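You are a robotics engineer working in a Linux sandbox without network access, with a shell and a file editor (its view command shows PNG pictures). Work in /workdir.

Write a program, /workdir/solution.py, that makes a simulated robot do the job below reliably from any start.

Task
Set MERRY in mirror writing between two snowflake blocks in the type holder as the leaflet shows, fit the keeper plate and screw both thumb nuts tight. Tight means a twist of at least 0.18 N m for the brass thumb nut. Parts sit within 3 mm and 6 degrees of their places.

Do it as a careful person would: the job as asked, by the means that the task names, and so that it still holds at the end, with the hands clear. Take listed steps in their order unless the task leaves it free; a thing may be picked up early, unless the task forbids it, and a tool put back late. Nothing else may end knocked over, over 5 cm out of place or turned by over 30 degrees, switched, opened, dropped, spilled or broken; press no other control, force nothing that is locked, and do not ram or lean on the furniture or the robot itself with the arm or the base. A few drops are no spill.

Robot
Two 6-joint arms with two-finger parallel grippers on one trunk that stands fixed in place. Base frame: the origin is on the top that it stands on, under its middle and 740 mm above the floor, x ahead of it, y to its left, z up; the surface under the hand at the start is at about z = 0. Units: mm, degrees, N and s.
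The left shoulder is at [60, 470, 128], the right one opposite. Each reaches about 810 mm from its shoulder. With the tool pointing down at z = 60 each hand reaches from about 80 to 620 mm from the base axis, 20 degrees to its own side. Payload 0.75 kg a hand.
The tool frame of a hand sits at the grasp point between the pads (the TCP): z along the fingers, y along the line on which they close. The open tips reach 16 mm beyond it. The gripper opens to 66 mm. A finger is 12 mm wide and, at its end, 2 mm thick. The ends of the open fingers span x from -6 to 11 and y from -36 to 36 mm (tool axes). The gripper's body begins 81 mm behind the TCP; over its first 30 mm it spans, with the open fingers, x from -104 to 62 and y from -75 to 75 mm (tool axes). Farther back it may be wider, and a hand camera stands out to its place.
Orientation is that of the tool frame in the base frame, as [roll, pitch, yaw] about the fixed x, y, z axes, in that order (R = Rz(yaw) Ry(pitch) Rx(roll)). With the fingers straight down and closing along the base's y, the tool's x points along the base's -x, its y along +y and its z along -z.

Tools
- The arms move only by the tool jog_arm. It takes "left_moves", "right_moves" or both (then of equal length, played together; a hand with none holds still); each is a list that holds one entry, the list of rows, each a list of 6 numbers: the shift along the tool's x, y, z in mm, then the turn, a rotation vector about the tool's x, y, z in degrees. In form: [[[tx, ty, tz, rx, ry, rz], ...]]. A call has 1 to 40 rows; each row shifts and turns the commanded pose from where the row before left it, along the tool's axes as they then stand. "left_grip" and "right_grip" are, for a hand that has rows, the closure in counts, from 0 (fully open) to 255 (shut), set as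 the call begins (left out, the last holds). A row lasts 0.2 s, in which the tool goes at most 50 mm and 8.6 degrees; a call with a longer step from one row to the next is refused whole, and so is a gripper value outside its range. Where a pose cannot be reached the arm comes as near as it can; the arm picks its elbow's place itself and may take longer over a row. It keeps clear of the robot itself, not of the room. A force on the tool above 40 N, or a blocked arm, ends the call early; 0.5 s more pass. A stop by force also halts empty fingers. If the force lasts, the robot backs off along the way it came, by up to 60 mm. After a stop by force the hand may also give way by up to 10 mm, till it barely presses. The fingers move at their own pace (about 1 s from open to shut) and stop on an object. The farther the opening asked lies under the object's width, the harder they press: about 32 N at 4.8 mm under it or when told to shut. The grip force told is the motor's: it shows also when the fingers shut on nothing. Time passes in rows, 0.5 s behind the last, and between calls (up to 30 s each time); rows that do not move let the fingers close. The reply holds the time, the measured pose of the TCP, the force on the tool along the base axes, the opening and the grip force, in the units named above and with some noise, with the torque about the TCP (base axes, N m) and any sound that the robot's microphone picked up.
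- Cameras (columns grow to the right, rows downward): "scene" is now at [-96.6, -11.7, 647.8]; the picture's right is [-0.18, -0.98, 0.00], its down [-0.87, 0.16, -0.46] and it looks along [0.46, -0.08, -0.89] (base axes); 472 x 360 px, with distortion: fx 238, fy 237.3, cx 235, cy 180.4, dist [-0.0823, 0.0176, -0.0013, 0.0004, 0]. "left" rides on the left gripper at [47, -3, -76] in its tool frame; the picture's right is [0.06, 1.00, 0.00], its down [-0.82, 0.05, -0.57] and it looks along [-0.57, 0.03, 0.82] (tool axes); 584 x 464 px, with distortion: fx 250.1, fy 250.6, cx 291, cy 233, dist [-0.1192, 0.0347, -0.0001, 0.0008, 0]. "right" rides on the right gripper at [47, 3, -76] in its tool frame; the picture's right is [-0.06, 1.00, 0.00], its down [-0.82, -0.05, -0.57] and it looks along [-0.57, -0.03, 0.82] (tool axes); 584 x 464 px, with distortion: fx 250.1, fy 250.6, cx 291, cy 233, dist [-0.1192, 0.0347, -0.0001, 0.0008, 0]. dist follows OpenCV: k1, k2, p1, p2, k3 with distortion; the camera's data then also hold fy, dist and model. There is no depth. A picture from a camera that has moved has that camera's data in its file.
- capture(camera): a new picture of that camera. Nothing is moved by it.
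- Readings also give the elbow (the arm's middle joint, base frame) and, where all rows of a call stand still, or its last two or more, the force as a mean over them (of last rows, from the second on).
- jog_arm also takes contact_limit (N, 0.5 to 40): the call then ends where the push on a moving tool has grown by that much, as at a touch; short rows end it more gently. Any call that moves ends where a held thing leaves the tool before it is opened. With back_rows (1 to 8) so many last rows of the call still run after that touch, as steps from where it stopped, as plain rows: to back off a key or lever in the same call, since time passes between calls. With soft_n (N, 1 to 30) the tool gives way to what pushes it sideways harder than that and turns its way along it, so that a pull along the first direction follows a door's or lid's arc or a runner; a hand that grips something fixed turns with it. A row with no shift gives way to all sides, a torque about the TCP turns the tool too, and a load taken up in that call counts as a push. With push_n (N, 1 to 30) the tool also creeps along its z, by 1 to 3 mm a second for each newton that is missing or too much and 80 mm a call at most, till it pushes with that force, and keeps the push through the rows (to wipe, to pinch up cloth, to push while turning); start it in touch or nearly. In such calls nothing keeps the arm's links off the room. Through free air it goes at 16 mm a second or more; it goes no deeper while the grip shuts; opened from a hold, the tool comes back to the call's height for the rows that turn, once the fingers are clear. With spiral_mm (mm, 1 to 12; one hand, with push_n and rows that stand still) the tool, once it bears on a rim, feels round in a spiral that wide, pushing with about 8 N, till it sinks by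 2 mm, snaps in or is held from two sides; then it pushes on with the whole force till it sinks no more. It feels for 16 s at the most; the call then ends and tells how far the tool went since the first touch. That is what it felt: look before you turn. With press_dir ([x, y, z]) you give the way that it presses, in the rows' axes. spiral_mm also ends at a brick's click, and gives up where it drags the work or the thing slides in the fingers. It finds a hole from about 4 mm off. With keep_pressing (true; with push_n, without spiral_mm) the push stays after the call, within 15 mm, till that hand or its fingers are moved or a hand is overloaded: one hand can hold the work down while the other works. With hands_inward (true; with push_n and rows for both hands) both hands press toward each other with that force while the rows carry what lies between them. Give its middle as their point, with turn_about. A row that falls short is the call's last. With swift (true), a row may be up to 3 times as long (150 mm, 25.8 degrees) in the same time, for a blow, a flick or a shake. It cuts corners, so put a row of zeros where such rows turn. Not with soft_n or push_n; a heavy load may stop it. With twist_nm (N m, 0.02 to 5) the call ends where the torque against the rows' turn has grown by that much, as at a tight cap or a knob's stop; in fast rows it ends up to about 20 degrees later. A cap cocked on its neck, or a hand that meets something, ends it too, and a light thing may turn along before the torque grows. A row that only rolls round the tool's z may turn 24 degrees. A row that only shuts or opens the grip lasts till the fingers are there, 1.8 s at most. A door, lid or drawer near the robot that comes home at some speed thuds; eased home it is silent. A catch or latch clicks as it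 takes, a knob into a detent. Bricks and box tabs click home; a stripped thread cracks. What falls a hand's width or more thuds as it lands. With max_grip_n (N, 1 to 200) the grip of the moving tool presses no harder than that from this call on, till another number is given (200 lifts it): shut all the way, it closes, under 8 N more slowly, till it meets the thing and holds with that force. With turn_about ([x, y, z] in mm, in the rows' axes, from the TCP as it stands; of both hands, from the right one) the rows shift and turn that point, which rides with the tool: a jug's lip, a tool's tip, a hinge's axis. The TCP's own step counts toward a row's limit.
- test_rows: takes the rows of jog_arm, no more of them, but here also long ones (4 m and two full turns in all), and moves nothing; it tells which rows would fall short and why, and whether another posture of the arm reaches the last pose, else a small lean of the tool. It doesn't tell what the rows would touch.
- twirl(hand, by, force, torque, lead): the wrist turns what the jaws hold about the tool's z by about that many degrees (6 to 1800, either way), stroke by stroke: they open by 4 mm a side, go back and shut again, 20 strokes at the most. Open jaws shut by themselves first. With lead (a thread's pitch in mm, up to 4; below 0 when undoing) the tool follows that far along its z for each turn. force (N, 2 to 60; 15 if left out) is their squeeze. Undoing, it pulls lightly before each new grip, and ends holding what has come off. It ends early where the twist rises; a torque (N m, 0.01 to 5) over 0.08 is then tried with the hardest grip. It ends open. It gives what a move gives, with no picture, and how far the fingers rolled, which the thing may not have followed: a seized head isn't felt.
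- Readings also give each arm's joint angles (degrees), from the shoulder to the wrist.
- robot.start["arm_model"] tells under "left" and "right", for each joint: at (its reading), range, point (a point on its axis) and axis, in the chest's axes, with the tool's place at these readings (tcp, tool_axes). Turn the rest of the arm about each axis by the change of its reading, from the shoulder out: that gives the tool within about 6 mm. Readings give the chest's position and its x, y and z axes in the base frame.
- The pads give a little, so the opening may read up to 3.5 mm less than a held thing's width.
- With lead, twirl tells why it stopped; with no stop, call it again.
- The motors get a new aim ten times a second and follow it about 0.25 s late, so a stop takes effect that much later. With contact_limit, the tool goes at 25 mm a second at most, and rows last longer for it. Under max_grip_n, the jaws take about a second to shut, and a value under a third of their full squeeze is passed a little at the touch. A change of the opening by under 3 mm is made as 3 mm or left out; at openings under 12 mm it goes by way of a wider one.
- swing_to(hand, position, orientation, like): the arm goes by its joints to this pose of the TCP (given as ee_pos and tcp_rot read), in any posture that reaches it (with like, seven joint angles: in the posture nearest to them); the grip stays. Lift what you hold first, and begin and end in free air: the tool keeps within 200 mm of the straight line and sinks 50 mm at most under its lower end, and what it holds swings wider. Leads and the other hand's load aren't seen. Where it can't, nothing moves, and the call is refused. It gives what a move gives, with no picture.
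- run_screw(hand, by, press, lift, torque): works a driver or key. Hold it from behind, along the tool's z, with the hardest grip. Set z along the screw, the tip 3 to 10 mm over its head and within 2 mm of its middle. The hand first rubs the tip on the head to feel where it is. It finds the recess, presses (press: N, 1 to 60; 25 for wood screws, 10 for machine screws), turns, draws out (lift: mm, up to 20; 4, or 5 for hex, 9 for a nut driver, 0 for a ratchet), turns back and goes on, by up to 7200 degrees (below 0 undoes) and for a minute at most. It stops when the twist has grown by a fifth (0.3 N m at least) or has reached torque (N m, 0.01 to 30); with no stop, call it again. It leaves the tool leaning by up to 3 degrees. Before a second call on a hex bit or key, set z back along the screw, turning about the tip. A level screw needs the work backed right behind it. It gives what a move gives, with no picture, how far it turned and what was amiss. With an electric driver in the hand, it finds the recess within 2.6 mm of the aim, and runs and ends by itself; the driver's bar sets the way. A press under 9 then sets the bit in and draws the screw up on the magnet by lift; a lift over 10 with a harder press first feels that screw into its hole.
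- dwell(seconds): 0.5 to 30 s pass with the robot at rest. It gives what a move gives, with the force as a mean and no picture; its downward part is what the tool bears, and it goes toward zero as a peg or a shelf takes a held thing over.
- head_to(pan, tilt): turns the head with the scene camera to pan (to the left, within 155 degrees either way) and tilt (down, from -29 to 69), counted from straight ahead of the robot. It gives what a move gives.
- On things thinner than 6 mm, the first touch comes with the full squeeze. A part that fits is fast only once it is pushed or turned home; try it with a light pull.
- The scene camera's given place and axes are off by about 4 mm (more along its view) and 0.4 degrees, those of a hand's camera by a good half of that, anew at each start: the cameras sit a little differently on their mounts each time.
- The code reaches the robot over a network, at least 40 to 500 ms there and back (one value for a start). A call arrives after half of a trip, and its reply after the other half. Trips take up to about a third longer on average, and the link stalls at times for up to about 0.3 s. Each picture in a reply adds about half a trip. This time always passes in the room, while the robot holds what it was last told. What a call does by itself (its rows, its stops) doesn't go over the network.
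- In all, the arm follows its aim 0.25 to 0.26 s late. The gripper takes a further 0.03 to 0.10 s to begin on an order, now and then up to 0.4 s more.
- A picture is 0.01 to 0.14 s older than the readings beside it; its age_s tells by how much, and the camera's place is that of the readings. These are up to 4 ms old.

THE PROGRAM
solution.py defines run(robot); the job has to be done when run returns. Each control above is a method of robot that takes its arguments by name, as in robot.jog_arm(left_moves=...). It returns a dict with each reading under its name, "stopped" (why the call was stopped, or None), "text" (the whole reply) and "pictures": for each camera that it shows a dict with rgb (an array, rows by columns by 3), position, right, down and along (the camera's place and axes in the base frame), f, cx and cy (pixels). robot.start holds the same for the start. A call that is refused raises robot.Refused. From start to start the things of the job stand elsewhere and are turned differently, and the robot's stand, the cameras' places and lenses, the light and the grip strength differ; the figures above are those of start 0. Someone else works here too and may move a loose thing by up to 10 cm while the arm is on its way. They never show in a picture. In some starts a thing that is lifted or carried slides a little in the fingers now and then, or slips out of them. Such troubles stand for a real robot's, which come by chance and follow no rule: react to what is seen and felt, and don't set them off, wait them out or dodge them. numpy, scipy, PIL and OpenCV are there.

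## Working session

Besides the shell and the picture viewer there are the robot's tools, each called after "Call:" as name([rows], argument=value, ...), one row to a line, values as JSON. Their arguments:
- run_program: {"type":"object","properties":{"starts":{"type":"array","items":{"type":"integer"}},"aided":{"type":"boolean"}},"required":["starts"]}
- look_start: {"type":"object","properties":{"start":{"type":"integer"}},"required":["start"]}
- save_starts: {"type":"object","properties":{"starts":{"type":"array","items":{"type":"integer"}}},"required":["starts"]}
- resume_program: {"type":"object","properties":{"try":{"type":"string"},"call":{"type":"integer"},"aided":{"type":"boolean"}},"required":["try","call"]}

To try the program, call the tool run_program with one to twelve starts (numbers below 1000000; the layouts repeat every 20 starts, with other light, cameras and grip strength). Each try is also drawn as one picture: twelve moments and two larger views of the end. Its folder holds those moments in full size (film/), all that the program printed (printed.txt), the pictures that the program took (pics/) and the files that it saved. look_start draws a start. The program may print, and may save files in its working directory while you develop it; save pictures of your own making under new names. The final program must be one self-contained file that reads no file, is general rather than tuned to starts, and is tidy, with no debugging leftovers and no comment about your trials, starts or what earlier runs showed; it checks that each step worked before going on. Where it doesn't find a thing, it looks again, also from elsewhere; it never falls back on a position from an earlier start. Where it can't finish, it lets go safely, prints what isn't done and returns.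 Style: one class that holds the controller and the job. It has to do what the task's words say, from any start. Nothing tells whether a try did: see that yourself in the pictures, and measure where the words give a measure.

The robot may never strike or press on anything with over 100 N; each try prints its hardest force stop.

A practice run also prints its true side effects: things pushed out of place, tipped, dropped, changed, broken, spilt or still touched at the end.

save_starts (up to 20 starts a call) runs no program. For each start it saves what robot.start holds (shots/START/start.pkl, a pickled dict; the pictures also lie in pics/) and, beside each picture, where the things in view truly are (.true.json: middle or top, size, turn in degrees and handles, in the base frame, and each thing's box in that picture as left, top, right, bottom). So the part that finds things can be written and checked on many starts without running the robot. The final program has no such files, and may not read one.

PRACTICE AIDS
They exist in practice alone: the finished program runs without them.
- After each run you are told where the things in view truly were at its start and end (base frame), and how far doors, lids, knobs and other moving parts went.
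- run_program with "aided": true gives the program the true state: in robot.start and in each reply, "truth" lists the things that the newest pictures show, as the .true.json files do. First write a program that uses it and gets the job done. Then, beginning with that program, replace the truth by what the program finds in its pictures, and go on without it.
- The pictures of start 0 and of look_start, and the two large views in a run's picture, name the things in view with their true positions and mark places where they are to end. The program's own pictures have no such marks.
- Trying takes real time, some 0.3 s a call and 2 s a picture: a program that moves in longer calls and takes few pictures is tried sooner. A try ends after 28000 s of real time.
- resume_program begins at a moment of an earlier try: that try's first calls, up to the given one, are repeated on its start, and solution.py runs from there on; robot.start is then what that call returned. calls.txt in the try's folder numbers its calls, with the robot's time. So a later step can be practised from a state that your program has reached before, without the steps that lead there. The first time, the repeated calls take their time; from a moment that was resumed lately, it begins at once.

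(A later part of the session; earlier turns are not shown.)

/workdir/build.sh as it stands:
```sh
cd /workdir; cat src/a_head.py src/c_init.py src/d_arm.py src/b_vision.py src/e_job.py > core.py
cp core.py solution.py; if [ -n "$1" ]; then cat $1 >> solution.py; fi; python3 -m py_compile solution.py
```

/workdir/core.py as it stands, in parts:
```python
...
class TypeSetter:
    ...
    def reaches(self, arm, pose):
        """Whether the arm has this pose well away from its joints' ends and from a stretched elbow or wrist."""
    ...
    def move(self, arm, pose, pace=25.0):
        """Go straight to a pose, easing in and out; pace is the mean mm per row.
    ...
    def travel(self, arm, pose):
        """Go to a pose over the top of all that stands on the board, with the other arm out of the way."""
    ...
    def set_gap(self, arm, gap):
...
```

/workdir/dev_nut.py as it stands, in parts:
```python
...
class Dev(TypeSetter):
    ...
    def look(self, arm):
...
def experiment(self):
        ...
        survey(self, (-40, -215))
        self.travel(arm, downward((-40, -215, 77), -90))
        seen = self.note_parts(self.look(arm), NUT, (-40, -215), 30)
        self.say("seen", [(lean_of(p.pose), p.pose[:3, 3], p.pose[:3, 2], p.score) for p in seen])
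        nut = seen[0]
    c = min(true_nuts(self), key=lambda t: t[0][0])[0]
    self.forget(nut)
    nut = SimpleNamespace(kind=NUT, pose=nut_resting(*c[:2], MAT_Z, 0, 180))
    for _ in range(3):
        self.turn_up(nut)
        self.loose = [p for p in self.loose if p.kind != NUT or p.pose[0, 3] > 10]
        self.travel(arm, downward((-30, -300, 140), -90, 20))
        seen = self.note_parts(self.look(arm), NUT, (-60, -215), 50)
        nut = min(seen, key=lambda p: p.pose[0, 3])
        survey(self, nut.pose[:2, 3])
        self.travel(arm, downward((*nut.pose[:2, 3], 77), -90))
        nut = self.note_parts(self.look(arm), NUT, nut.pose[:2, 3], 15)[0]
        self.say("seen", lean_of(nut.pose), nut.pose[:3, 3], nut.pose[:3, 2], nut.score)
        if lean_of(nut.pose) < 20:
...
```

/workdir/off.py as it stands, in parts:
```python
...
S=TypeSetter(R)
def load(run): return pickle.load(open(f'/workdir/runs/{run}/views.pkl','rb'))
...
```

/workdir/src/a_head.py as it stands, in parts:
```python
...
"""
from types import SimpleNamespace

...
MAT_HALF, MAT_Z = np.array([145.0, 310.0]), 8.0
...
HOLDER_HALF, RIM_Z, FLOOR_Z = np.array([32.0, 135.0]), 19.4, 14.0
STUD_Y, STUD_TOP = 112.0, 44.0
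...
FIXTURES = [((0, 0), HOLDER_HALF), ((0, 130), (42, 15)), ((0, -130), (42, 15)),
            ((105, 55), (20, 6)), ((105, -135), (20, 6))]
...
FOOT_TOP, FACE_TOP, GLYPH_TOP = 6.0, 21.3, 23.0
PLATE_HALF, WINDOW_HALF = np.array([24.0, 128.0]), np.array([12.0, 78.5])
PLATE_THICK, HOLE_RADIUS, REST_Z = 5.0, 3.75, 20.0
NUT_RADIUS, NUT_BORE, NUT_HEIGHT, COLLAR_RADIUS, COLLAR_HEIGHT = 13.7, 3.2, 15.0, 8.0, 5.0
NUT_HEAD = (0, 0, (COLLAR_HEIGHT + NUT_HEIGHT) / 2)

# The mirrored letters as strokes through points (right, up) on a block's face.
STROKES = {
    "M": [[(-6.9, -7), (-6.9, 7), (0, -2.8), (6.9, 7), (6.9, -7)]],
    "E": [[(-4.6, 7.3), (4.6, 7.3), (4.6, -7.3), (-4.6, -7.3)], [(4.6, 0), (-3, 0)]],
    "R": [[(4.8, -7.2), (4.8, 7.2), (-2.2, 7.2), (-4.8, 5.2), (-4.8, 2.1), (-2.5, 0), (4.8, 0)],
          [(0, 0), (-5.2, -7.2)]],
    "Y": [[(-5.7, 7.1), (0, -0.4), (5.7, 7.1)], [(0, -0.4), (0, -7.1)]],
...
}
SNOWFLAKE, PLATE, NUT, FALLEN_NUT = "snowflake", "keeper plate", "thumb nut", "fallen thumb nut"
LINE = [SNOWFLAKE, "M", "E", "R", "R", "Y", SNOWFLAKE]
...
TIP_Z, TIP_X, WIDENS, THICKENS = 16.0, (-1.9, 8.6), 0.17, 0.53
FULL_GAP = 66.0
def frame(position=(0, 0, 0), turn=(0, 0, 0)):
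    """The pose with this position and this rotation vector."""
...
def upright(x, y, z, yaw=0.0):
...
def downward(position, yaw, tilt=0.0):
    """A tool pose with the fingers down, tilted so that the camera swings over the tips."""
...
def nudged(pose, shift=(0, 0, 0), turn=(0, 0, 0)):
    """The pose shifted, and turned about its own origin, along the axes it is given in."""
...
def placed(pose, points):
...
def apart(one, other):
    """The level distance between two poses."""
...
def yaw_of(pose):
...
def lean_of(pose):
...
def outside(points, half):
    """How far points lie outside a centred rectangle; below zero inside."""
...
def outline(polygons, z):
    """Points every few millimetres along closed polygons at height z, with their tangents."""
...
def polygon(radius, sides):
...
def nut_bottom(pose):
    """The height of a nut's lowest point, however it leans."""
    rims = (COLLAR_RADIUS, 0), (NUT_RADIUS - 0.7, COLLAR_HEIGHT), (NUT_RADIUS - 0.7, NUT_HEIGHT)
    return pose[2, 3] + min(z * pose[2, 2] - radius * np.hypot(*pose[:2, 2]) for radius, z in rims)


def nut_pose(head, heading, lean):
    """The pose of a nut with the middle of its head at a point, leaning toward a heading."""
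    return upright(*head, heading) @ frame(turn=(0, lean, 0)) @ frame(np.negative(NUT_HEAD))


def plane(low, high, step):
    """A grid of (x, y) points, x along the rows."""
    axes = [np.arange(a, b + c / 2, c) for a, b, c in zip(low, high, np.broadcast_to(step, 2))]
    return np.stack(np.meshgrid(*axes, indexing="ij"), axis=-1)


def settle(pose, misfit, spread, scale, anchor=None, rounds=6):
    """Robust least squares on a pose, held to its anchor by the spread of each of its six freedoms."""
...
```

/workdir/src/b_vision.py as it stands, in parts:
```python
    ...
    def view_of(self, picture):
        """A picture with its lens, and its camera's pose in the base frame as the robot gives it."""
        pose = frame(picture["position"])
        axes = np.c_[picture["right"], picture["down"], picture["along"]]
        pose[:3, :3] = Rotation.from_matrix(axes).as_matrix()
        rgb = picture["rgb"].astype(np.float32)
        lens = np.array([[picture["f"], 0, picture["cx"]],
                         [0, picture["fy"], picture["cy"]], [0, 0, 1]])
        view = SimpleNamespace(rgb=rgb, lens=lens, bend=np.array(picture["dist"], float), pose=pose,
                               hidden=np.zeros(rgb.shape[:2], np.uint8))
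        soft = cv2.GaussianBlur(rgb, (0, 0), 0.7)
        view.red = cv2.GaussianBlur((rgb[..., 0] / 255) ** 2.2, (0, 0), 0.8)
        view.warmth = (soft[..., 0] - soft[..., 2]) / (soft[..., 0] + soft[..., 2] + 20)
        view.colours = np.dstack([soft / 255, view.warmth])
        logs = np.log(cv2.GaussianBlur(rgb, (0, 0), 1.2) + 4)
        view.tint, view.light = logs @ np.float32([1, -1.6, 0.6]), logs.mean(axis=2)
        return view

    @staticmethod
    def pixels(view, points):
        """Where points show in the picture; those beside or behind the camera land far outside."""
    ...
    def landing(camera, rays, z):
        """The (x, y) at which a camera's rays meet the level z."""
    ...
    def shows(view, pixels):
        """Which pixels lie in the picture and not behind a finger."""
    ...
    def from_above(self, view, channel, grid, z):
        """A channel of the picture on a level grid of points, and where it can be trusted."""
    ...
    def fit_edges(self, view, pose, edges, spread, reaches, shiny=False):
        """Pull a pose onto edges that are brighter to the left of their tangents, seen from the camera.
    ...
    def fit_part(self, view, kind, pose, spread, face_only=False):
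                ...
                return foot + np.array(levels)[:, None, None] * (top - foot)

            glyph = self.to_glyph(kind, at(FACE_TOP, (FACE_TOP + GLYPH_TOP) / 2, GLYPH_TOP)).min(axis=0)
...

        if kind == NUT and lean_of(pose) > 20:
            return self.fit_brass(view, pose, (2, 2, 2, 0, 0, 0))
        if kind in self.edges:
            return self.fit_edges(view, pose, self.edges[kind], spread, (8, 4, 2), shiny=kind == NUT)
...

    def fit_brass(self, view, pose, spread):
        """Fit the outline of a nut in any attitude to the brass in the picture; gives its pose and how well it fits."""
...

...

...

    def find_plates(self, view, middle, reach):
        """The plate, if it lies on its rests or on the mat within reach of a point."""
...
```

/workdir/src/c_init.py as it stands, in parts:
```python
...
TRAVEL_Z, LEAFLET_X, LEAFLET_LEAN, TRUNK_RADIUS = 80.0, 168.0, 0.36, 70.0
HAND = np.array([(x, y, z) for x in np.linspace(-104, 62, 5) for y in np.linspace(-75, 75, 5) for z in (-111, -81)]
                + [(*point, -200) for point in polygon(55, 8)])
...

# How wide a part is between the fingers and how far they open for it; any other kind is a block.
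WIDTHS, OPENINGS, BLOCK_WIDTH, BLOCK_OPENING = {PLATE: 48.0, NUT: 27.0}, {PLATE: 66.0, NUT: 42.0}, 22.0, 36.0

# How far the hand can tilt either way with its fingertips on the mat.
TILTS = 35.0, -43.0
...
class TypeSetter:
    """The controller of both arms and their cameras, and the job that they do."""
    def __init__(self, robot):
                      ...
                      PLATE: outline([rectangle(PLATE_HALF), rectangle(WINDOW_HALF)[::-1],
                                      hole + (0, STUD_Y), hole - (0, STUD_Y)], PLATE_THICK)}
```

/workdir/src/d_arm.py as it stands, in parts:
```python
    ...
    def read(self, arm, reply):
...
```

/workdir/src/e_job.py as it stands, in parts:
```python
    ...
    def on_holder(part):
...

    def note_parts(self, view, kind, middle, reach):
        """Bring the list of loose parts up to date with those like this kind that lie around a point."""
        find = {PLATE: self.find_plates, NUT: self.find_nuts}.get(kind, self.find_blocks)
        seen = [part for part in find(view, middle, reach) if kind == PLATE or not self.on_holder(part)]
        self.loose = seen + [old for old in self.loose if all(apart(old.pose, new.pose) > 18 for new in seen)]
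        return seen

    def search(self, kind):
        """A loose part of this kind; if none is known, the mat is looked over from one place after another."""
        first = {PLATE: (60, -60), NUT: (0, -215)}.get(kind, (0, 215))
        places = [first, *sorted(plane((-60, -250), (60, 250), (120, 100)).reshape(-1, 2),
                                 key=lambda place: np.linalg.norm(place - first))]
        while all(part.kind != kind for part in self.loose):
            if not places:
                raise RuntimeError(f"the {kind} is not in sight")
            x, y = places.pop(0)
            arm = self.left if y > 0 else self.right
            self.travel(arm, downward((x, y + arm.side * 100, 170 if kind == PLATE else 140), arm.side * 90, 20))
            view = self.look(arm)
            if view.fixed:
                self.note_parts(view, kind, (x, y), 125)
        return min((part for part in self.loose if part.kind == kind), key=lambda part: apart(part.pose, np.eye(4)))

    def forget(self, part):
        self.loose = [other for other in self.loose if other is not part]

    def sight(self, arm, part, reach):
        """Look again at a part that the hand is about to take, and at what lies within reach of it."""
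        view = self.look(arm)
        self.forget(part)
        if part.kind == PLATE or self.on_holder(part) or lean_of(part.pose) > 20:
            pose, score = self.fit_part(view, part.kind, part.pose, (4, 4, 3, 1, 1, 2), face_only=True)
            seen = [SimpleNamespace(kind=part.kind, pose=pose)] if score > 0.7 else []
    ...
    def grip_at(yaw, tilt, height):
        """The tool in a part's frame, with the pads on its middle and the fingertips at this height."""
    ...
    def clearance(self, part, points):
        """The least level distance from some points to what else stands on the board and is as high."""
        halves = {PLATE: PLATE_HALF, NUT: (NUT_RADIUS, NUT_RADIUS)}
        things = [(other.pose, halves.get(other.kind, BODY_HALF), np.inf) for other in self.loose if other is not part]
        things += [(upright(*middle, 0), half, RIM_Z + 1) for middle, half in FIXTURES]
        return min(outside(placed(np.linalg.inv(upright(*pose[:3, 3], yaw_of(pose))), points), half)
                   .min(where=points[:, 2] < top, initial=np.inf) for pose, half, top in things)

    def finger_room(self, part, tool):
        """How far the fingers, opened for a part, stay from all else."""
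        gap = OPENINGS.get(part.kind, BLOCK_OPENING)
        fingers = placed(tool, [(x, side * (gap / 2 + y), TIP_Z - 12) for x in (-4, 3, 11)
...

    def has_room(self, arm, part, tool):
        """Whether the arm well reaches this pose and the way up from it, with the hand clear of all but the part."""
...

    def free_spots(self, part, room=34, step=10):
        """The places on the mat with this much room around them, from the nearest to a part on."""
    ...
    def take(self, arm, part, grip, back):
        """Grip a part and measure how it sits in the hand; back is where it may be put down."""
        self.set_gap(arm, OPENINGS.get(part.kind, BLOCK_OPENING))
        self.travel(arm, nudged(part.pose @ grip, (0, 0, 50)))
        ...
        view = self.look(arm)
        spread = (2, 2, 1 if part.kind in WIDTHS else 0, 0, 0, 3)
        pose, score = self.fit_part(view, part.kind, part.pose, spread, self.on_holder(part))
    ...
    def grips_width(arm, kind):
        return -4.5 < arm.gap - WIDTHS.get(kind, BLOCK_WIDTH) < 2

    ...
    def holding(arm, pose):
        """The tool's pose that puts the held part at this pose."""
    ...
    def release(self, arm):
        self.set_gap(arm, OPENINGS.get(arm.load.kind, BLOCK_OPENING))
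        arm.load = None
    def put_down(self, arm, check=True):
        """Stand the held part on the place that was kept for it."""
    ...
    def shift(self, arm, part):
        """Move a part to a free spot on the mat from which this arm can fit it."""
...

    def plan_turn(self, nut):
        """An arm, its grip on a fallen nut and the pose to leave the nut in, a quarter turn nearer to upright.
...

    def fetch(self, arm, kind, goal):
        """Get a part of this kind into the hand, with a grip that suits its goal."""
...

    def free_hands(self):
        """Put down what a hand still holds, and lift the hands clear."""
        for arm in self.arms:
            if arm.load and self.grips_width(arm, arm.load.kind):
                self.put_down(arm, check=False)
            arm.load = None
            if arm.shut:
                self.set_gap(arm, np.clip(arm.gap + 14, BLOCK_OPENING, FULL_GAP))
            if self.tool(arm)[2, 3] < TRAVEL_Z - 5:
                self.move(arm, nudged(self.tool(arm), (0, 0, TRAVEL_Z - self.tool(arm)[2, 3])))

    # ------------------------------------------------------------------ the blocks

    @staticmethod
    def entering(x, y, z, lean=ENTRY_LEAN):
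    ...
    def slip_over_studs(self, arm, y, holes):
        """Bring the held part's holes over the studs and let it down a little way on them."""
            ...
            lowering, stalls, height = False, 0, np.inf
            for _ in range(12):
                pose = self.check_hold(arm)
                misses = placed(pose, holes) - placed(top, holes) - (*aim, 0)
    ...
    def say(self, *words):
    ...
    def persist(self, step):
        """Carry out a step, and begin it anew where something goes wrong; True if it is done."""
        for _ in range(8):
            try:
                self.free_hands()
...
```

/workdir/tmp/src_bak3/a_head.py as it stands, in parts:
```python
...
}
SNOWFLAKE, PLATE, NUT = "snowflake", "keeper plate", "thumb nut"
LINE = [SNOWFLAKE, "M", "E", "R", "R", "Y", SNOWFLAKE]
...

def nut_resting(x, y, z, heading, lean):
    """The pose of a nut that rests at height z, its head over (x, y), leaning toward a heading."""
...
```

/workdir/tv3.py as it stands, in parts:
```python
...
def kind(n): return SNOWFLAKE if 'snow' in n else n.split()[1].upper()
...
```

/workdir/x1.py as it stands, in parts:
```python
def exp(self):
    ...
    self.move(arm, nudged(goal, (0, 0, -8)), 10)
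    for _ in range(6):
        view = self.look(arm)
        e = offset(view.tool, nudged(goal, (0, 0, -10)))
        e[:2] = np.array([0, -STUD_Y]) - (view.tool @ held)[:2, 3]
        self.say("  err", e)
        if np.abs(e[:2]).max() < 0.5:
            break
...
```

```bash
cd /workdir && cp tmp/src_bak3/* src/ && cat > ed.py <<'E'
H,V,J,I,A=('/workdir/src/'+n for n in ('a_head.py','b_vision.py','e_job.py','c_init.py','d_arm.py'))
def sub(path, old, new, count=1):
    s=open(path).read()
    assert s.count(old)>=1, (path, old)
    open(path,'w').write(s.replace(old,new,count))
def between(path, start, end, new):
    s=open(path).read()
    a=s.index(start); b=s.index(end,a)
    open(path,'w').write(s[:a]+new+s[b:])
E
python3 - <<'E'
from ed import *
sub(H,'SNOWFLAKE, PLATE, NUT = "snowflake", "keeper plate", "thumb nut"','SNOWFLAKE, PLATE, NUT, FALLEN_NUT = "snowflake", "keeper plate", "thumb nut", "fallen thumb nut"')
between(H,'def nut_resting','def plane','''def nut_pose(head, heading, lean):
    """The pose of a nut with the middle of its head at a point, leaning toward a heading."""
    return upright(*head, heading) @ frame(turn=(0, lean, 0)) @ frame(np.negative(NUT_HEAD))


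''')
between(I,'# How wide a part is between','# How far the hand can tilt','''# The least and the greatest gap of the fingers when they hold a part, and how far they open for it.
GAPS = {**dict.fromkeys([*STROKES, SNOWFLAKE], (17.5, 24.0)), PLATE: (43.5, 50), NUT: (22.5, 29), FALLEN_NUT: (8, 32)}
OPENINGS = {**dict.fromkeys([*STROKES, SNOWFLAKE], 36.0), PLATE: 66.0, NUT: 42.0, FALLEN_NUT: 42.0}

''')

sub(V,'''        view.tint, view.light = logs @ np.float32([1, -1.6, 0.6]), logs.mean(axis=2)
''','''        view.tint, view.light = logs @ np.float32([1, -1.6, 0.6]), logs.mean(axis=2)
        yellow = 0.35 * view.warmth - view.tint
        view.brass = np.clip((yellow - np.percentile(yellow, 70) - 0.08) / 0.2, 0, 1).astype(np.float32)
''')
sub(V,'''        if kind == NUT and lean_of(pose) > 20:
            return self.fit_brass(view, pose, (2, 2, 2, 0, 0, 0))
''','''        if kind == FALLEN_NUT:
            return pose, self.fit_brass([view], pose, (1, 1, 1, 0, 0, 0), (1.5, 0.8))[1]
''')
between(V,'    def fit_brass','    def find_plates','''    def fit_brass(self, views, pose, spread, blurs):
        """Fit a nut's outline, in any attitude, to the brass in some pictures; gives its pose and how well it fits."""
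        def distances(trial):
            x, y, z = np.moveaxis(placed(np.linalg.inv(trial), samples), -1, 0)
            radius = np.hypot(x, y)
            head = np.maximum(radius - NUT_RADIUS, COLLAR_HEIGHT - z)
            collar = np.maximum(radius - COLLAR_RADIUS, -z)
            return np.maximum(np.minimum(head, collar), z - NUT_HEIGHT).min(axis=0)

        def drawing(trial):
            return 0.5 - 0.5 * np.tanh(distances(trial) / blur)

        anchor, patch = pose, plane((-24, -24), (24, 24), 1.5).reshape(-1, 2)
        for blur in blurs:
            samples, seen = [], []
            for view in views:
                points = placed(pose, NUT_HEAD) + patch @ view.pose[:3, :2].T
                points = points[self.shows(view, self.pixels(view, points))]
                ways = points - view.pose[:3, 3]
                ways /= np.linalg.norm(ways, axis=1, keepdims=True)
                samples.append(points + np.arange(-20, 20.1, 1.25)[:, None, None] * ways)
                seen.append(ndimage.map_coordinates(view.brass, self.pixels(view, points).T[::-1], order=1))
            samples, seen = np.hstack(samples), np.hstack(seen)
            pose = settle(pose, lambda trial: drawing(trial) - seen, spread, 1.0, anchor)
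        drawn, near = drawing(pose), distances(pose) < 5
        return pose, 1 - np.sum((drawn - seen)[near] ** 2) / max(drawn.sum(), 50)

    def find_nuts(self, view, middle, reach):
        """The nuts that stand on the mat within reach of a point; any other brass off the studs is a fallen nut."""
        level = MAT_Z + NUT_HEIGHT
        grid = plane(np.subtract(middle, reach + 16), np.add(middle, reach + 16), 1.0)
        colours, trusted = self.from_above(view, view.colours, grid, level)
        brass = ndimage.gaussian_filter(self.from_above(view, view.brass, grid, level)[0] * trusted, 7)
        slopes = np.stack(np.gradient(cv2.GaussianBlur(colours, (0, 0), 0.6), axis=(0, 1)), axis=-1)
        rings, nuts = np.zeros(trusted.shape), []
        for x, y in polygon(1, 24):
            across, along = (np.linalg.norm(slopes @ np.float32(way), axis=-1) for way in ((x, y), (y, -x)))
            edge = np.clip((across - 1.5 * along) / 0.03, 0, 1) * trusted
            rings += ndimage.shift(edge, (-NUT_RADIUS * x, -NUT_RADIUS * y), order=1) / 24
        for place, half in FIXTURES:
            rings[outside(grid - place, half) < 10] = 0
        while rings.max() > 0.45:
            spot = grid[np.unravel_index(rings.argmax(), rings.shape)]
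            (pose, score), (_, on_its_head) = (
                self.fit_edges(view, upright(*spot, MAT_Z), edges, (2, 2, 0, 0, 0, 0), (4, 3, 2), shiny=True)
                for edges in (self.edges[NUT], self.head_down))
            self.say("ring", spot, score, on_its_head)
            rings[np.linalg.norm(grid - spot, axis=-1) < (22 if score > 0.6 else 3)] = 0
            if score > max(0.6, on_its_head - 0.05):
                nuts.append(SimpleNamespace(kind=NUT, pose=pose))
        whole = ndimage.distance_transform_edt(np.pad(trusted, 1))[1:-1, 1:-1] > 12
        for spot in grid[(brass == ndimage.maximum_filter(brass, 15)) & (brass > 0.3) & whole]:
            ray = (np.r_[spot, level] - view.pose[:3, 3]) @ view.pose[:3, :3]
            on_stud = np.linalg.norm(np.abs(self.landing(view.pose, ray[None], 38)) - (0, STUD_Y)) < 9
            if not on_stud and all(np.linalg.norm(spot - nut.pose[:2, 3]) > 20 for nut in nuts):
                nuts.append(SimpleNamespace(kind=FALLEN_NUT, pose=upright(*spot, MAT_Z)))
        return nuts

    def fit_fallen_nut(self, views, pose):
        """The pose of a nut in any attitude from pictures of several sides, and how well it fits."""
        head = placed(self.fit_brass(views, pose, (20, 20, 20, 0, 0, 0), (6, 4, 2))[0], NUT_HEAD)
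        attitudes = [(0, 0), (0, 180)] + [(heading, lean) for heading in range(0, 360, 60) for lean in (60, 120)]
        fits = [self.fit_brass(views, nut_pose(head, *attitude), (5, 5, 5, 40, 40, 0), (2, 0.8))
                for attitude in attitudes]
        self.last_fits = fits
        return max(fits, key=lambda fit: fit[1] - 0.005 * abs(nut_bottom(fit[0]) - MAT_Z))

''')
sub(I,'''hole - (0, STUD_Y)], PLATE_THICK)}
''','''hole - (0, STUD_Y)], PLATE_THICK)}
        rim, mouth = outline([polygon(NUT_RADIUS, 48)], NUT_HEIGHT - COLLAR_HEIGHT), outline([bore], NUT_HEIGHT)
        self.head_down = np.concatenate([rim, mouth], axis=1)

''')
E
sh build.sh; cat > n6.py <<'E'
import sys,glob,re
from n4 import *
log=[]
S.say=lambda *w: log.append(w)
for run in sys.argv[1:]:
  for d in sorted(glob.glob(f'runs/{run}*')):
    try: V=load(d[5:])
    except Exception: continue
    stats=dict(ok=0,false=[],miss=[],fallen=[],margin=[])
    for i,v in enumerate(V):
        if not v['fixed'] or not v['truth'] or v['gap']<35 or v['tool'][2,3]<38: continue
        T=nuts(v)
        if not T: continue
        w=view(v); log.clear()
        c=w.pose; mid=S.landing(c,np.array([[0,-0.3,1.]]),20)[0]
        if min(np.linalg.norm(t[0][:2]-mid) for t in T)>130: continue
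        r=S.find_nuts(w,mid,110)
        for l in log:
            if l[2]>0.6: stats['margin'].append(round(l[2]-l[3],2))
        for p in r:
            t=min(T,key=lambda t:np.linalg.norm(t[0][:2]-p.pose[:2,3])); dist=np.linalg.norm(t[0][:2]-p.pose[:2,3])
            up=t[2]<10 and t[0][2]<18
            if p.kind==NUT and up and dist<4: stats['ok']+=1
            elif p.kind==FALLEN_NUT and not up and dist<15: stats['fallen'].append(i)
            else: stats['false'].append((i,p.kind[:3],p.pose[:2,3].round().tolist(),round(dist),t[2]))
        for t in T:
            px=S.pixels(w,t[0]+np.c_[polygon(15,8),np.full(8,5)])
            if S.shows(w,px).all() and np.abs(t[0][:2]-mid).max()<105 and np.linalg.norm(np.abs(t[0][:2])-(0,112))>8 and np.linalg.norm(t[0][:2]-c[:2,3])<1.2*(c[2,3]-23):
                if not any(np.linalg.norm(t[0][:2]-p.pose[:2,3])<15 for p in r): stats['miss'].append((i,t[2]))
    m=stats.pop('margin'); print(d[5:],stats,np.sort(m)[[0,len(m)//2]] if m else None,flush=True)
E
time python3 n6.py 023 022
```

```text
023_start27 {'ok': 22, 'false': [], 'miss': [], 'fallen': [6, 7, 8, 9, 10, 15, 16, 17, 18, 19, 20]} [0.15 0.27]
022_start23 {'ok': 19, 'false': [], 'miss': [], 'fallen': []} [0.21 0.36]
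022_start26 {'ok': 13, 'false': [], 'miss': [], 'fallen': []} [0.21 0.33]
022_start27 {'ok': 17, 'false': [], 'miss': [], 'fallen': []} [0.15 0.3 ]
022_start28 {'ok': 13, 'false': [], 'miss': [], 'fallen': []} [0.15 0.33]
022_start29 {'ok': 12, 'false': [], 'miss': [], 'fallen': []} [0.14 0.31]
022_start30 {'ok': 0, 'false': [], 'miss': [], 'fallen': []} None
022_start31 {'ok': 17, 'false': [], 'miss': [], 'fallen': []} [0.19 0.35]
022_start32 {'ok': 20, 'false': [], 'miss': [], 'fallen': []} [0.04 0.35]
022_start33 {'ok': 12, 'false': [(102, 'thu', [26.0, -224.0], 2, 90), (116, 'thu', [26.0, -224.0], 2, 90), (138, 'thu', [26.0, -226.0], 4, 90), (144, 'thu', [26.0, -225.0], 3, 90), (158, 'thu', [26.0, -224.0], 2, 90), (172, 'thu', [26.0, -225.0], 3, 90), (180, 'thu', [26.0, -226.0], 4, 90), (186, 'thu', [26.0, -224.0], 2, 90), (200, 'thu', [26.0, -225.0], 3, 90)], 'miss': [], 'fallen': [96, 97, 99, 100, 110, 113, 114, 124, 127, 128, 130, 141, 142, 152, 154, 155, 156, 166, 168, 169, 170, 183, 184, 194, 196, 197, 198]} [-0.06  0.28]
022_start34 {'ok': 13, 'false': [], 'miss': [], 'fallen': []} [-0.11  0.36]
022_start35 {'ok': 14, 'false': [], 'miss': [], 'fallen': []} [0.09 0.33]
022_start36 {'ok': 13, 'false': [], 'miss': [], 'fallen': []} [-0.1   0.28]
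real	2m27.325s
user	2m25.942s
sys	0m1.188s
```

```bash
cd /workdir && cat > tmp/q.py <<'E'
import sys; sys.path.insert(0,'/workdir')
from n4 import *
def show(p): return placed(p,(0,0,7.5)).round(1).tolist(),round(lean_of(p)),round(np.degrees(np.arctan2(p[1,2],p[0,2]))),round(nut_bottom(p),1)
for run,sets,guess in (('023_start27',[(6,7,8),(7,8,9),(16,17,18),(15,17,20),(7,8)],(-25,-160)),('023_start27',[(5,7,8),(7,8,9)],(-45,-220)),('023_start27',[(16,17,18),(14,17,20)],(-33,-196)),('022_start33',[(96,97,99),(97,99,100),(102,110,113)],(24,-220))):
    V=load(run)
    for s in sets:
        t=time.time()
        p,sc=S.fit_fallen_nut([view(V[i]) for i in s],upright(*guess,MAT_Z))
        T=min(nuts(V[s[0]]),key=lambda t:np.linalg.norm(t[0][:2]-guess))
        print(run,s,show(p),round(sc,2),'truth',T,round(time.time()-t,1))
        print('     ',[(round(lean_of(f[0])),round(np.degrees(np.arctan2(f[0][1,2],f[0][0,2]))),round(float(f[1]),2)) for f in S.last_fits])
E
python3 tmp/q.py
```

```text
023_start27 (6, 7, 8) ([-28.9, -163.4, 17.2], 91, 70, np.float64(4.1)) 0.91 truth (array([ -29., -164.,   21.]), 256.0, 90) 4.0
      [(12, -124, 0.72), (177, -24, 0.72), (54, 15, 0.7), (116, 1, 0.71), (77, 72, 0.89), (91, 70, 0.91), (62, 99, 0.79), (107, 103, 0.78), (64, -177, 0.69), (125, -161, 0.73), (75, -117, 0.81), (118, -111, 0.81), (68, -80, 0.77), (118, -76, 0.8)]
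023_start27 (7, 8, 9) ([-28.4, -162.6, 14.8], 99, 69, np.float64(0.9)) 0.88 truth (array([ -29., -164.,   21.]), 256.0, 90) 3.9
      [(12, -129, 0.77), (167, 53, 0.77), (44, 8, 0.75), (117, -2, 0.76), (51, 71, 0.8), (99, 69, 0.88), (52, 110, 0.79), (115, 109, 0.8), (58, -174, 0.75), (133, -169, 0.78), (67, -116, 0.81), (128, -114, 0.83), (61, -75, 0.79), (127, -75, 0.82)]
023_start27 (16, 17, 18) ([-28.5, -162.9, 16.2], 98, 70, np.float64(2.3)) 0.87 truth (array([ -29., -164.,   21.]), 256.0, 90) 3.9
      [(14, -127, 0.76), (166, 51, 0.76), (48, 5, 0.71), (118, 3, 0.74), (51, 70, 0.8), (98, 70, 0.87), (53, 110, 0.78), (112, 107, 0.78), (58, -174, 0.73), (131, -174, 0.73), (69, -116, 0.79), (130, -115, 0.84), (59, -69, 0.75), (125, -76, 0.81)]
023_start27 (15, 17, 20) ([-28.6, -162.0, 15.4], 92, 65, np.float64(2.2)) 0.91 truth (array([ -29., -164.,   21.]), 256.0, 90) 4.1
      [(14, -107, 0.76), (167, 72, 0.76), (49, 17, 0.74), (119, -2, 0.76), (55, 78, 0.89), (92, 65, 0.91), (53, 97, 0.87), (108, 108, 0.81), (61, -178, 0.72), (128, -169, 0.73), (82, -111, 0.88), (125, -112, 0.87), (76, -78, 0.83), (124, -76, 0.86)]
023_start27 (7, 8) ([-27.9, -163.4, 14.5], 97, 68, np.float64(0.6)) 0.87 truth (array([ -29., -164.,   21.]), 256.0, 90) 2.3
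      [(16, -147, 0.74), (168, 28, 0.74), (47, 6, 0.68), (117, -1, 0.73), (67, 74, 0.78), (97, 68, 0.87), (58, 107, 0.78), (113, 104, 0.78), (60, -178, 0.71), (133, -165, 0.74), (66, -116, 0.79), (122, -111, 0.79), (60, -74, 0.77), (118, -74, 0.79)]
023_start27 (5, 7, 8) ([-39.2, -224.0, 17.0], 2, 72, np.float64(9.3)) 0.97 truth (array([ -39., -224.,   16.]), -1.0, 0) 4.3
      [(2, 72, 0.97), (178, -38, 0.97), (31, 3, 0.96), (133, 4, 0.94), (34, 52, 0.94), (140, 52, 0.96), (38, 126, 0.93), (147, 120, 0.96), (39, -175, 0.96), (146, -179, 0.96), (40, -129, 0.95), (141, -127, 0.94), (32, -59, 0.95), (142, -56, 0.94)]
023_start27 (7, 8, 9) ([-39.2, -224.3, 16.4], 3, 78, np.float64(8.5)) 0.96 truth (array([ -39., -224.,   16.]), -1.0, 0) 3.9
      [(3, 78, 0.96), (178, -77, 0.96), (35, 9, 0.95), (136, -1, 0.95), (43, 62, 0.95), (146, 53, 0.96), (47, 118, 0.95), (148, 120, 0.95), (42, 176, 0.95), (144, -173, 0.96), (31, -123, 0.96), (129, -117, 0.94), (28, -64, 0.96), (130, -65, 0.95)]
023_start27 (16, 17, 18) ([-35.4, -193.1, 16.4], 7, 138, np.float64(7.9)) 0.97 truth (array([ -36., -193.,   16.]), 247.0, 0) 4.8
      [(7, 138, 0.97), (174, -45, 0.97), (32, -4, 0.95), (134, 1, 0.94), (33, 59, 0.95), (138, 61, 0.95), (40, 121, 0.93), (142, 115, 0.96), (41, -179, 0.95), (146, -180, 0.95), (42, -124, 0.95), (140, -119, 0.93), (33, -66, 0.96), (138, -55, 0.94)]
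023_start27 (14, 17, 20) ([-35.5, -192.8, 17.2], 7, -144, np.float64(8.8)) 0.97 truth (array([ -36., -193.,   16.]), 247.0, 0) 3.7
      [(7, -144, 0.97), (173, 35, 0.98), (31, -13, 0.96), (133, 13, 0.95), (22, 48, 0.96), (132, 58, 0.97), (27, 137, 0.95), (138, 114, 0.97), (42, -169, 0.96), (147, 169, 0.96), (49, -122, 0.97), (153, -133, 0.95), (39, -68, 0.97), (148, -48, 0.94)]
022_start33 (96, 97, 99) ([27.3, -221.7, 18.7], 95, -101, np.float64(5.1)) 0.95 truth (array([  26., -222.,   21.]), 262.0, 90) 4.1
      [(1, -69, 0.78), (179, 153, 0.78), (43, 8, 0.75), (117, 1, 0.78), (85, 68, 0.88), (96, 75, 0.9), (53, 110, 0.81), (102, 106, 0.86), (60, -179, 0.78), (138, -178, 0.77), (85, -103, 0.93), (95, -101, 0.95), (74, -81, 0.86), (124, -71, 0.83)]
022_start33 (97, 99, 100) ([26.8, -222.2, 19.8], 93, -100, np.float64(6.5)) 0.96 truth (array([  26., -222.,   21.]), 262.0, 90) 4.8
      [(7, -8, 0.75), (173, 175, 0.75), (47, -8, 0.69), (117, 1, 0.75), (86, 69, 0.87), (95, 74, 0.88), (59, 116, 0.76), (97, 103, 0.86), (61, 178, 0.73), (134, -179, 0.7), (88, -99, 0.94), (93, -100, 0.96), (79, -83, 0.88), (122, -67, 0.78)]
022_start33 (102, 110, 113) ([27.2, -222.4, 19.8], 87, -110, np.float64(6.7)) 0.91 truth (array([  26., -222.,   21.]), 262.0, 90) 4.4
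      [(8, -120, 0.77), (171, 79, 0.77), (49, -6, 0.76), (122, -1, 0.75), (58, 70, 0.82), (120, 70, 0.77), (64, 109, 0.8), (121, 114, 0.8), (55, 176, 0.74), (127, -180, 0.77), (87, -110, 0.91), (116, -111, 0.86), (62, -61, 0.79), (116, -74, 0.84)]
```

```bash
cd /workdir && cat > tmp/q.py <<'E'
import sys; sys.path.insert(0,'/workdir')
from n4 import *
def crop(v,pose):
    w=view(v); c=S.pixels(w,placed(pose,NUT_HEAD)); k=4; h=36
    M=np.array([[k,0,k*(h-c[0])],[0,k,k*(h-c[1])]],float)
    a=cv2.warpAffine(w.rgb[...,::-1].astype(np.uint8),M,(2*h*k,2*h*k),flags=cv2.INTER_CUBIC)
    b=cv2.cvtColor(cv2.warpAffine((w.brass*255).astype(np.uint8),M,(2*h*k,2*h*k)),cv2.COLOR_GRAY2BGR)
    for r,z in ((13.7,15),(13.7,5),(8,5),(8,0)):
        p=S.pixels(w,placed(pose,np.c_[polygon(r,36),np.full(36,z)]))
        p=(p@M[:,:2].T+M[:,2]).round().astype(np.int32)
        cv2.polylines(b,[p],True,(0,0,255),1)
    return np.vstack([a,b])
V=load('023_start27')
p=nut_pose((-29,-164,21),70,90); p=nudged(p,np.array((-29,-164,21))-placed(p,(0,0,7.5)))
V2=load('022_start33'); q=nut_pose((26,-222,21),-100,90); q=nudged(q,np.array((26,-222,21))-placed(q,(0,0,7.5)))
cv2.imwrite('tmp/a.png',np.hstack([crop(V[i],p) for i in (6,7,8,9)]+[crop(V2[i],q) for i in (97,99)]))
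E
python3 tmp/q.py
```

```text
(no output)
```

View /workdir/tmp/a.png

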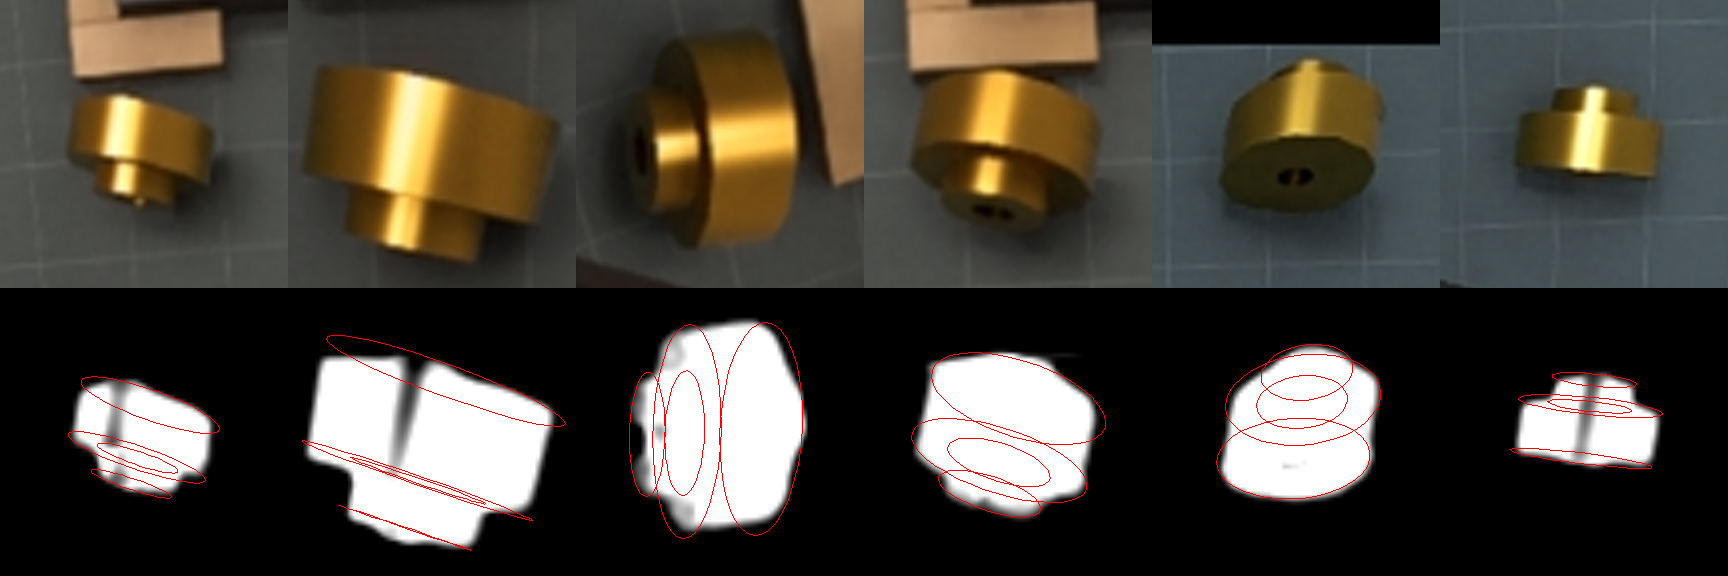

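```bash
cd /workdir && python3 - <<'E'
from ed import *
sub(H,'NUT_RADIUS, NUT_BORE, NUT_HEIGHT, COLLAR_RADIUS, COLLAR_HEIGHT = 13.7, 3.2, 15.0, 8.0, 5.0\nNUT_HEAD = (0, 0, (COLLAR_HEIGHT + NUT_HEIGHT) / 2)',
 'NUT_RADIUS, NUT_FLATS, NUT_BORE, NUT_HEIGHT = 13.7, 13.1, 3.2, 15.0\nCOLLAR_RADIUS, COLLAR_HEIGHT, NUT_HEAD = 8.0, 5.0, (0, 0, 10.0)')
sub(H,'(NUT_RADIUS - 0.7, COLLAR_HEIGHT), (NUT_RADIUS - 0.7, NUT_HEIGHT)','(NUT_FLATS, COLLAR_HEIGHT), (NUT_FLATS, NUT_HEIGHT)')
sub(V,'head = np.maximum(radius - NUT_RADIUS, COLLAR_HEIGHT - z)','head = np.maximum(radius - NUT_FLATS, COLLAR_HEIGHT - z)')

between(J,'    def note_parts','    def forget','''    def note_parts(self, view, kind, middle, reach):
        """Bring the list of loose parts up to date with those like this kind that lie around a point."""
        find = {PLATE: self.find_plates, NUT: self.find_nuts, FALLEN_NUT: self.find_nuts}.get(kind, self.find_blocks)
        seen = [part for part in find(view, middle, reach)
                if part.kind in (PLATE, FALLEN_NUT) or not self.on_holder(part)]
        self.loose = seen + [old for old in self.loose if all(apart(old.pose, new.pose) > 18 for new in seen)]
        return seen

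    def survey(self, kind, place):
        """Look from above for parts like this kind around a place on the mat."""
        x, y = np.clip(place, (-60, -250), (60, 250))
        arm = self.left if y > 0 else self.right
        self.set_gap(arm, FULL_GAP)
        self.travel(arm, downward((x, y + arm.side * 100, 170 if kind == PLATE else 140), arm.side * 90, 20))
        view = self.look(arm)
        if view.fixed:
            self.note_parts(view, kind, (x, y), 125)

    def search(self, kind):
        """A loose part of this kind, a fallen one first; if none is known, the mat is looked over place by place."""
        first = {PLATE: (60, -60), NUT: (0, -215)}.get(kind, (0, 215))
        places = sorted(plane((-60, -250), (60, 250), (120, 100)).reshape(-1, 2),
                        key=lambda place: np.linalg.norm(place - first))
        for place in (None, first, *places):
            if place is not None:
                self.survey(kind, place)
            found = [part for part in self.loose if part.kind == kind or (part.kind, kind) == (FALLEN_NUT, NUT)]
            if found:
                return min(found, key=lambda part: (part.kind != FALLEN_NUT, apart(part.pose, np.eye(4))))
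        raise RuntimeError(f"the {kind} is not in sight")

''')
sub(J,'if part.kind == PLATE or self.on_holder(part) or lean_of(part.pose) > 20:','if part.kind in (PLATE, FALLEN_NUT) or self.on_holder(part):')
sub(J,'''        things += [(upright(*middle, 0), half, RIM_Z + 1) for middle, half in FIXTURES]
''','''        things += [(upright(*middle, 0), half, RIM_Z + 1) for middle, half in FIXTURES]
        if part.kind == FALLEN_NUT:
            things += [(upright(*middle, 0), half, top + 1) for middle, half, top in SET_LINE]
''')
sub(J,'halves = {PLATE: PLATE_HALF, NUT: (NUT_RADIUS, NUT_RADIUS)}','halves = {PLATE: PLATE_HALF, NUT: (NUT_RADIUS, NUT_RADIUS), FALLEN_NUT: (NUT_RADIUS, NUT_RADIUS)}')
sub(J,'gap = OPENINGS.get(part.kind, BLOCK_OPENING)','gap = OPENINGS[part.kind]')
sub(J,'self.set_gap(arm, OPENINGS.get(part.kind, BLOCK_OPENING))','self.set_gap(arm, OPENINGS[part.kind])')
sub(J,'1 if part.kind in WIDTHS else 0','1 if part.kind in (PLATE, NUT) else 0')
sub(J,'return -4.5 < arm.gap - WIDTHS.get(kind, BLOCK_WIDTH) < 2','return GAPS[kind][0] < arm.gap < GAPS[kind][1]')
sub(J,'self.set_gap(arm, OPENINGS.get(arm.load.kind, BLOCK_OPENING))','self.set_gap(arm, OPENINGS[arm.load.kind])')
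between(J,'    def has_room','    def free_spots','''    def can_go(self, arm, tool):
        """Whether the arm well reaches this pose and the way up from it, clear of the leaflet and the trunk."""
        hand = placed(tool, HAND)
        return ((hand[:, 0] < LEAFLET_X + LEAFLET_LEAN * hand[:, 2] - 6).all()
                and np.linalg.norm(placed(self.board, hand)[:, :2], axis=1).min() > TRUNK_RADIUS
                and all(self.reaches(arm, nudged(tool, (0, -arm.side * 10, up))) for up in (0, 55)))

    def has_room(self, arm, part, tool):
        """Whether the arm can go to this pose, with the hand clear of all but the part."""
        hand = placed(tool, HAND)
        return (self.finger_room(part, tool) > 3
                and self.clearance(part, hand[hand[:, 2] < STUD_TOP + 5] * (1, 1, 0)) > 18 and self.can_go(arm, tool))

''')
between(J,'    def plan_turn','    def fetch','''    def examine(self, nut):
        """Look at a fallen nut from three sides, and find how it lies."""
        views, above = [], nudged(upright(*nut.pose[:2, 3], 0), (0, 0, TRAVEL_Z + 10))
        for arm in sorted(self.arms, key=lambda arm: -arm.side * above[1, 3]):
            for turn in (0, 90, -90, 180, 45, -45, 135, -135):
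                tool = above @ downward((0, 0, 0), arm.side * 90 + turn) @ frame((45, 0, 0))
                if len(views) < 3 and self.can_go(arm, tool):
                    self.set_gap(arm, FULL_GAP)
                    self.travel(arm, tool)
                    views += [view for view in [self.look(arm)] if view.fixed]
        nut.pose, score = self.fit_fallen_nut(views, nut.pose) if len(views) > 1 else (nut.pose, 0)
        self.say("examine", len(views), score, placed(nut.pose, (0, 0, 7.5)), lean_of(nut.pose), nut_bottom(nut.pose))
        if score < 0.7:
            self.forget(nut)
            raise RuntimeError("the fallen thumb nut cannot be made out")
        nut.pose[2, 3] += max(MAT_Z - nut_bottom(nut.pose), 0)

    def turning_grips(self, nut):
        """The tool's poses on a fallen nut, the best first, each with the tilt that brings the nut nearest to upright.

        The last ones only serve to lay it in a better place.
        """
        lean, heading = lean_of(nut.pose), np.degrees(np.arctan2(nut.pose[1, 2], nut.pose[0, 2]))
        head, bottom = placed(nut.pose, NUT_HEAD), nut_bottom(nut.pose)
        if lean > 160:
            ways = [(yaw, *TILTS) for yaw in range(0, 360, 20)]
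        else:
            ways = [(heading, tilt, max(tilt - lean, TILTS[1])) for tilt in (TILTS[0], 25, 17) if lean > 20]
        ways += [(heading + turn, 0, 0) for turn in range(0, 360, 20 if abs(lean - 90) > 70 else 90)]
        for depth in (9, 5, 2):
            for yaw, tilt, last_tilt in ways:
                height = max(head[2] - bottom - depth, 1.5)
                yield upright(*head[:2], bottom) @ self.grip_at(yaw, tilt, height), last_tilt

    def plan_turn(self, nut):
        """An arm, its grip on a fallen nut, and the pose on the mat to leave the nut in."""
        spots = [spot for spot in self.free_spots(nut, 45, 27.5) if spot[0, 3] < 40]
        for tool, tilt in self.turning_grips(nut):
            grip = np.linalg.inv(nut.pose) @ tool
            for arm in (arm for arm in self.arms if self.has_room(arm, nut, tool)):
                for spot, turn in product(spots, (0, 45, -45, 90, -90, 135, -135, 180)):
                    back = spot @ self.grip_at(arm.side * 90 + turn, tilt, 0) @ np.linalg.inv(grip)
                    tips = placed(back @ grip, [(x, 0, TIP_Z) for x in TIP_X])[:, 2].min()
                    back[2, 3] += MAT_Z - min(nut_bottom(back), tips - 1)
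                    if self.has_room(arm, nut, back @ grip):
                        return arm, grip, back
        self.forget(nut)
        raise RuntimeError("there is no room to grip the fallen thumb nut")

    def turn_up(self, nut):
        """Lay a fallen nut on a free spot of the mat, up to a quarter turn nearer to upright, and look at it again."""
        self.examine(nut)
        arm, grip, back = self.plan_turn(nut)
        self.say("turn", arm.name, lean_of(nut.pose @ grip), lean_of(back), back[:3, 3], yaw_of(nut.pose @ grip @ frame(turn=(0, 180, 0))))
        self.take(arm, nut, grip, back)
        self.put_down(arm, check=False)
        self.forget(self.loose[-1])
        self.survey(NUT, back[:2, 3])

''')
sub(J,'''        for _ in range(3):
            part = self.search(kind)
''','''        for _ in range(6):
            part = self.search(kind)
            if part.kind == FALLEN_NUT:
                self.turn_up(part)
                continue
''')
between(J,'    def free_hands','    # ------------------------------------------------------------------ the blocks','''    def free_hands(self):
        """Put down what a hand still holds, lift the hands clear, and look where a lost part has gone."""
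        for arm in self.arms:
            if arm.load and self.grips_width(arm, arm.load.kind):
                self.put_down(arm, check=False)
            lost, arm.load, tool = arm.load, None, self.tool(arm)
            if arm.shut:
                self.set_gap(arm, np.clip(arm.gap + 14, OPENINGS[SNOWFLAKE], FULL_GAP))
            if tool[2, 3] < TRAVEL_Z - 5:
                self.move(arm, nudged(tool, (0, 0, TRAVEL_Z - tool[2, 3])))
            if lost:
                self.survey(lost.kind, tool[:2, 3])

''')
sub(J,'for _ in range(8):\n            try:','for _ in range(12):\n            try:')
sub(H,'from types import SimpleNamespace','from itertools import product\nfrom types import SimpleNamespace')
sub(H,'''# The mirrored letters''','''# What a fallen nut may lie on or against, as middles, half sizes and tops: the plate, the blocks and the studs.
SET_LINE = [((0, 0), PLATE_HALF, REST_Z + PLATE_THICK), ((0, 0), WINDOW_HALF, FLOOR_Z + GLYPH_TOP),
            ((0, STUD_Y), (3, 3), STUD_TOP), ((0, -STUD_Y), (3, 3), STUD_TOP)]

# The mirrored letters''')
E
python3 - <<'E'
s=open('/workdir/dev.py').read()
s+='''

import os as _os
_rng = np.random.default_rng(int(abs(sum(robot_seed)) * 1000) % 100000) if False else None


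def true_nuts(self):
    T = self.last.get("truth") or []
    return [(placed(np.linalg.inv(self.board), t["centre"]).round().tolist(), round(t["yaw"] + 90), t["tilt"]) for t in T if "nut" in t["name"]]


def slip_over(self, arm, y, holes):
    if arm.load.kind == NUT and self.drops < DROPS:
        self.drops += 1
        rng = self.rng
        x, yy = PLACE(rng, arm)
        lean = LEAN(rng)
        self.travel(arm, self.holding(arm, upright(x, yy, 62)))
        tool = self.tool(arm)
        goal = nudged(tool, (0, 0, 0)) @ frame(turn=(0, lean, 0))
        if self.can_go(arm, goal):
            self.move(arm, goal)
        self.say("TEST DROP at", x, yy, lean)
        self.set_gap(arm, 42)
        self.set_gap(arm, 0)
        raise RuntimeError("test drop")
    return TypeSetter.slip_over_studs(self, arm, y, holes)


def examine(self, nut):
    try:
        return TypeSetter.examine(self, nut)
    finally:
        self.say("   truth", true_nuts(self))


def fit_nut(self, arm):
    if getattr(self, "side", None) != arm.name:
        self.side, self.drops = arm.name, 0
        self.rng = np.random.default_rng(int(abs(self.board[0, 3] * 1000 + arm.side)) % 100000)
    return TypeSetter.fit_nut(self, arm)


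Dev.slip_over_studs, Dev.examine, Dev.fit_nut = slip_over, examine, fit_nut
DROPS = 3
PLACE = lambda rng, arm: (float(rng.uniform(-50, 30)), float(arm.side * rng.uniform(20, 200 if arm.side < 0 else 130)))
LEAN = lambda rng: float(rng.choice([0, 0, 30, -40]))
'''.replace("import os as _os\n_rng = np.random.default_rng(int(abs(sum(robot_seed)) * 1000) % 100000) if False else None\n","")
open('/workdir/dev_nut.py','w').write(s)
E
sh build.sh dev_nut.py; python3 tmp/q.py; sed -i 's/^    V=load(run)$/    V=load(run)/' tmp/q.py
```

```text
(no output)
```

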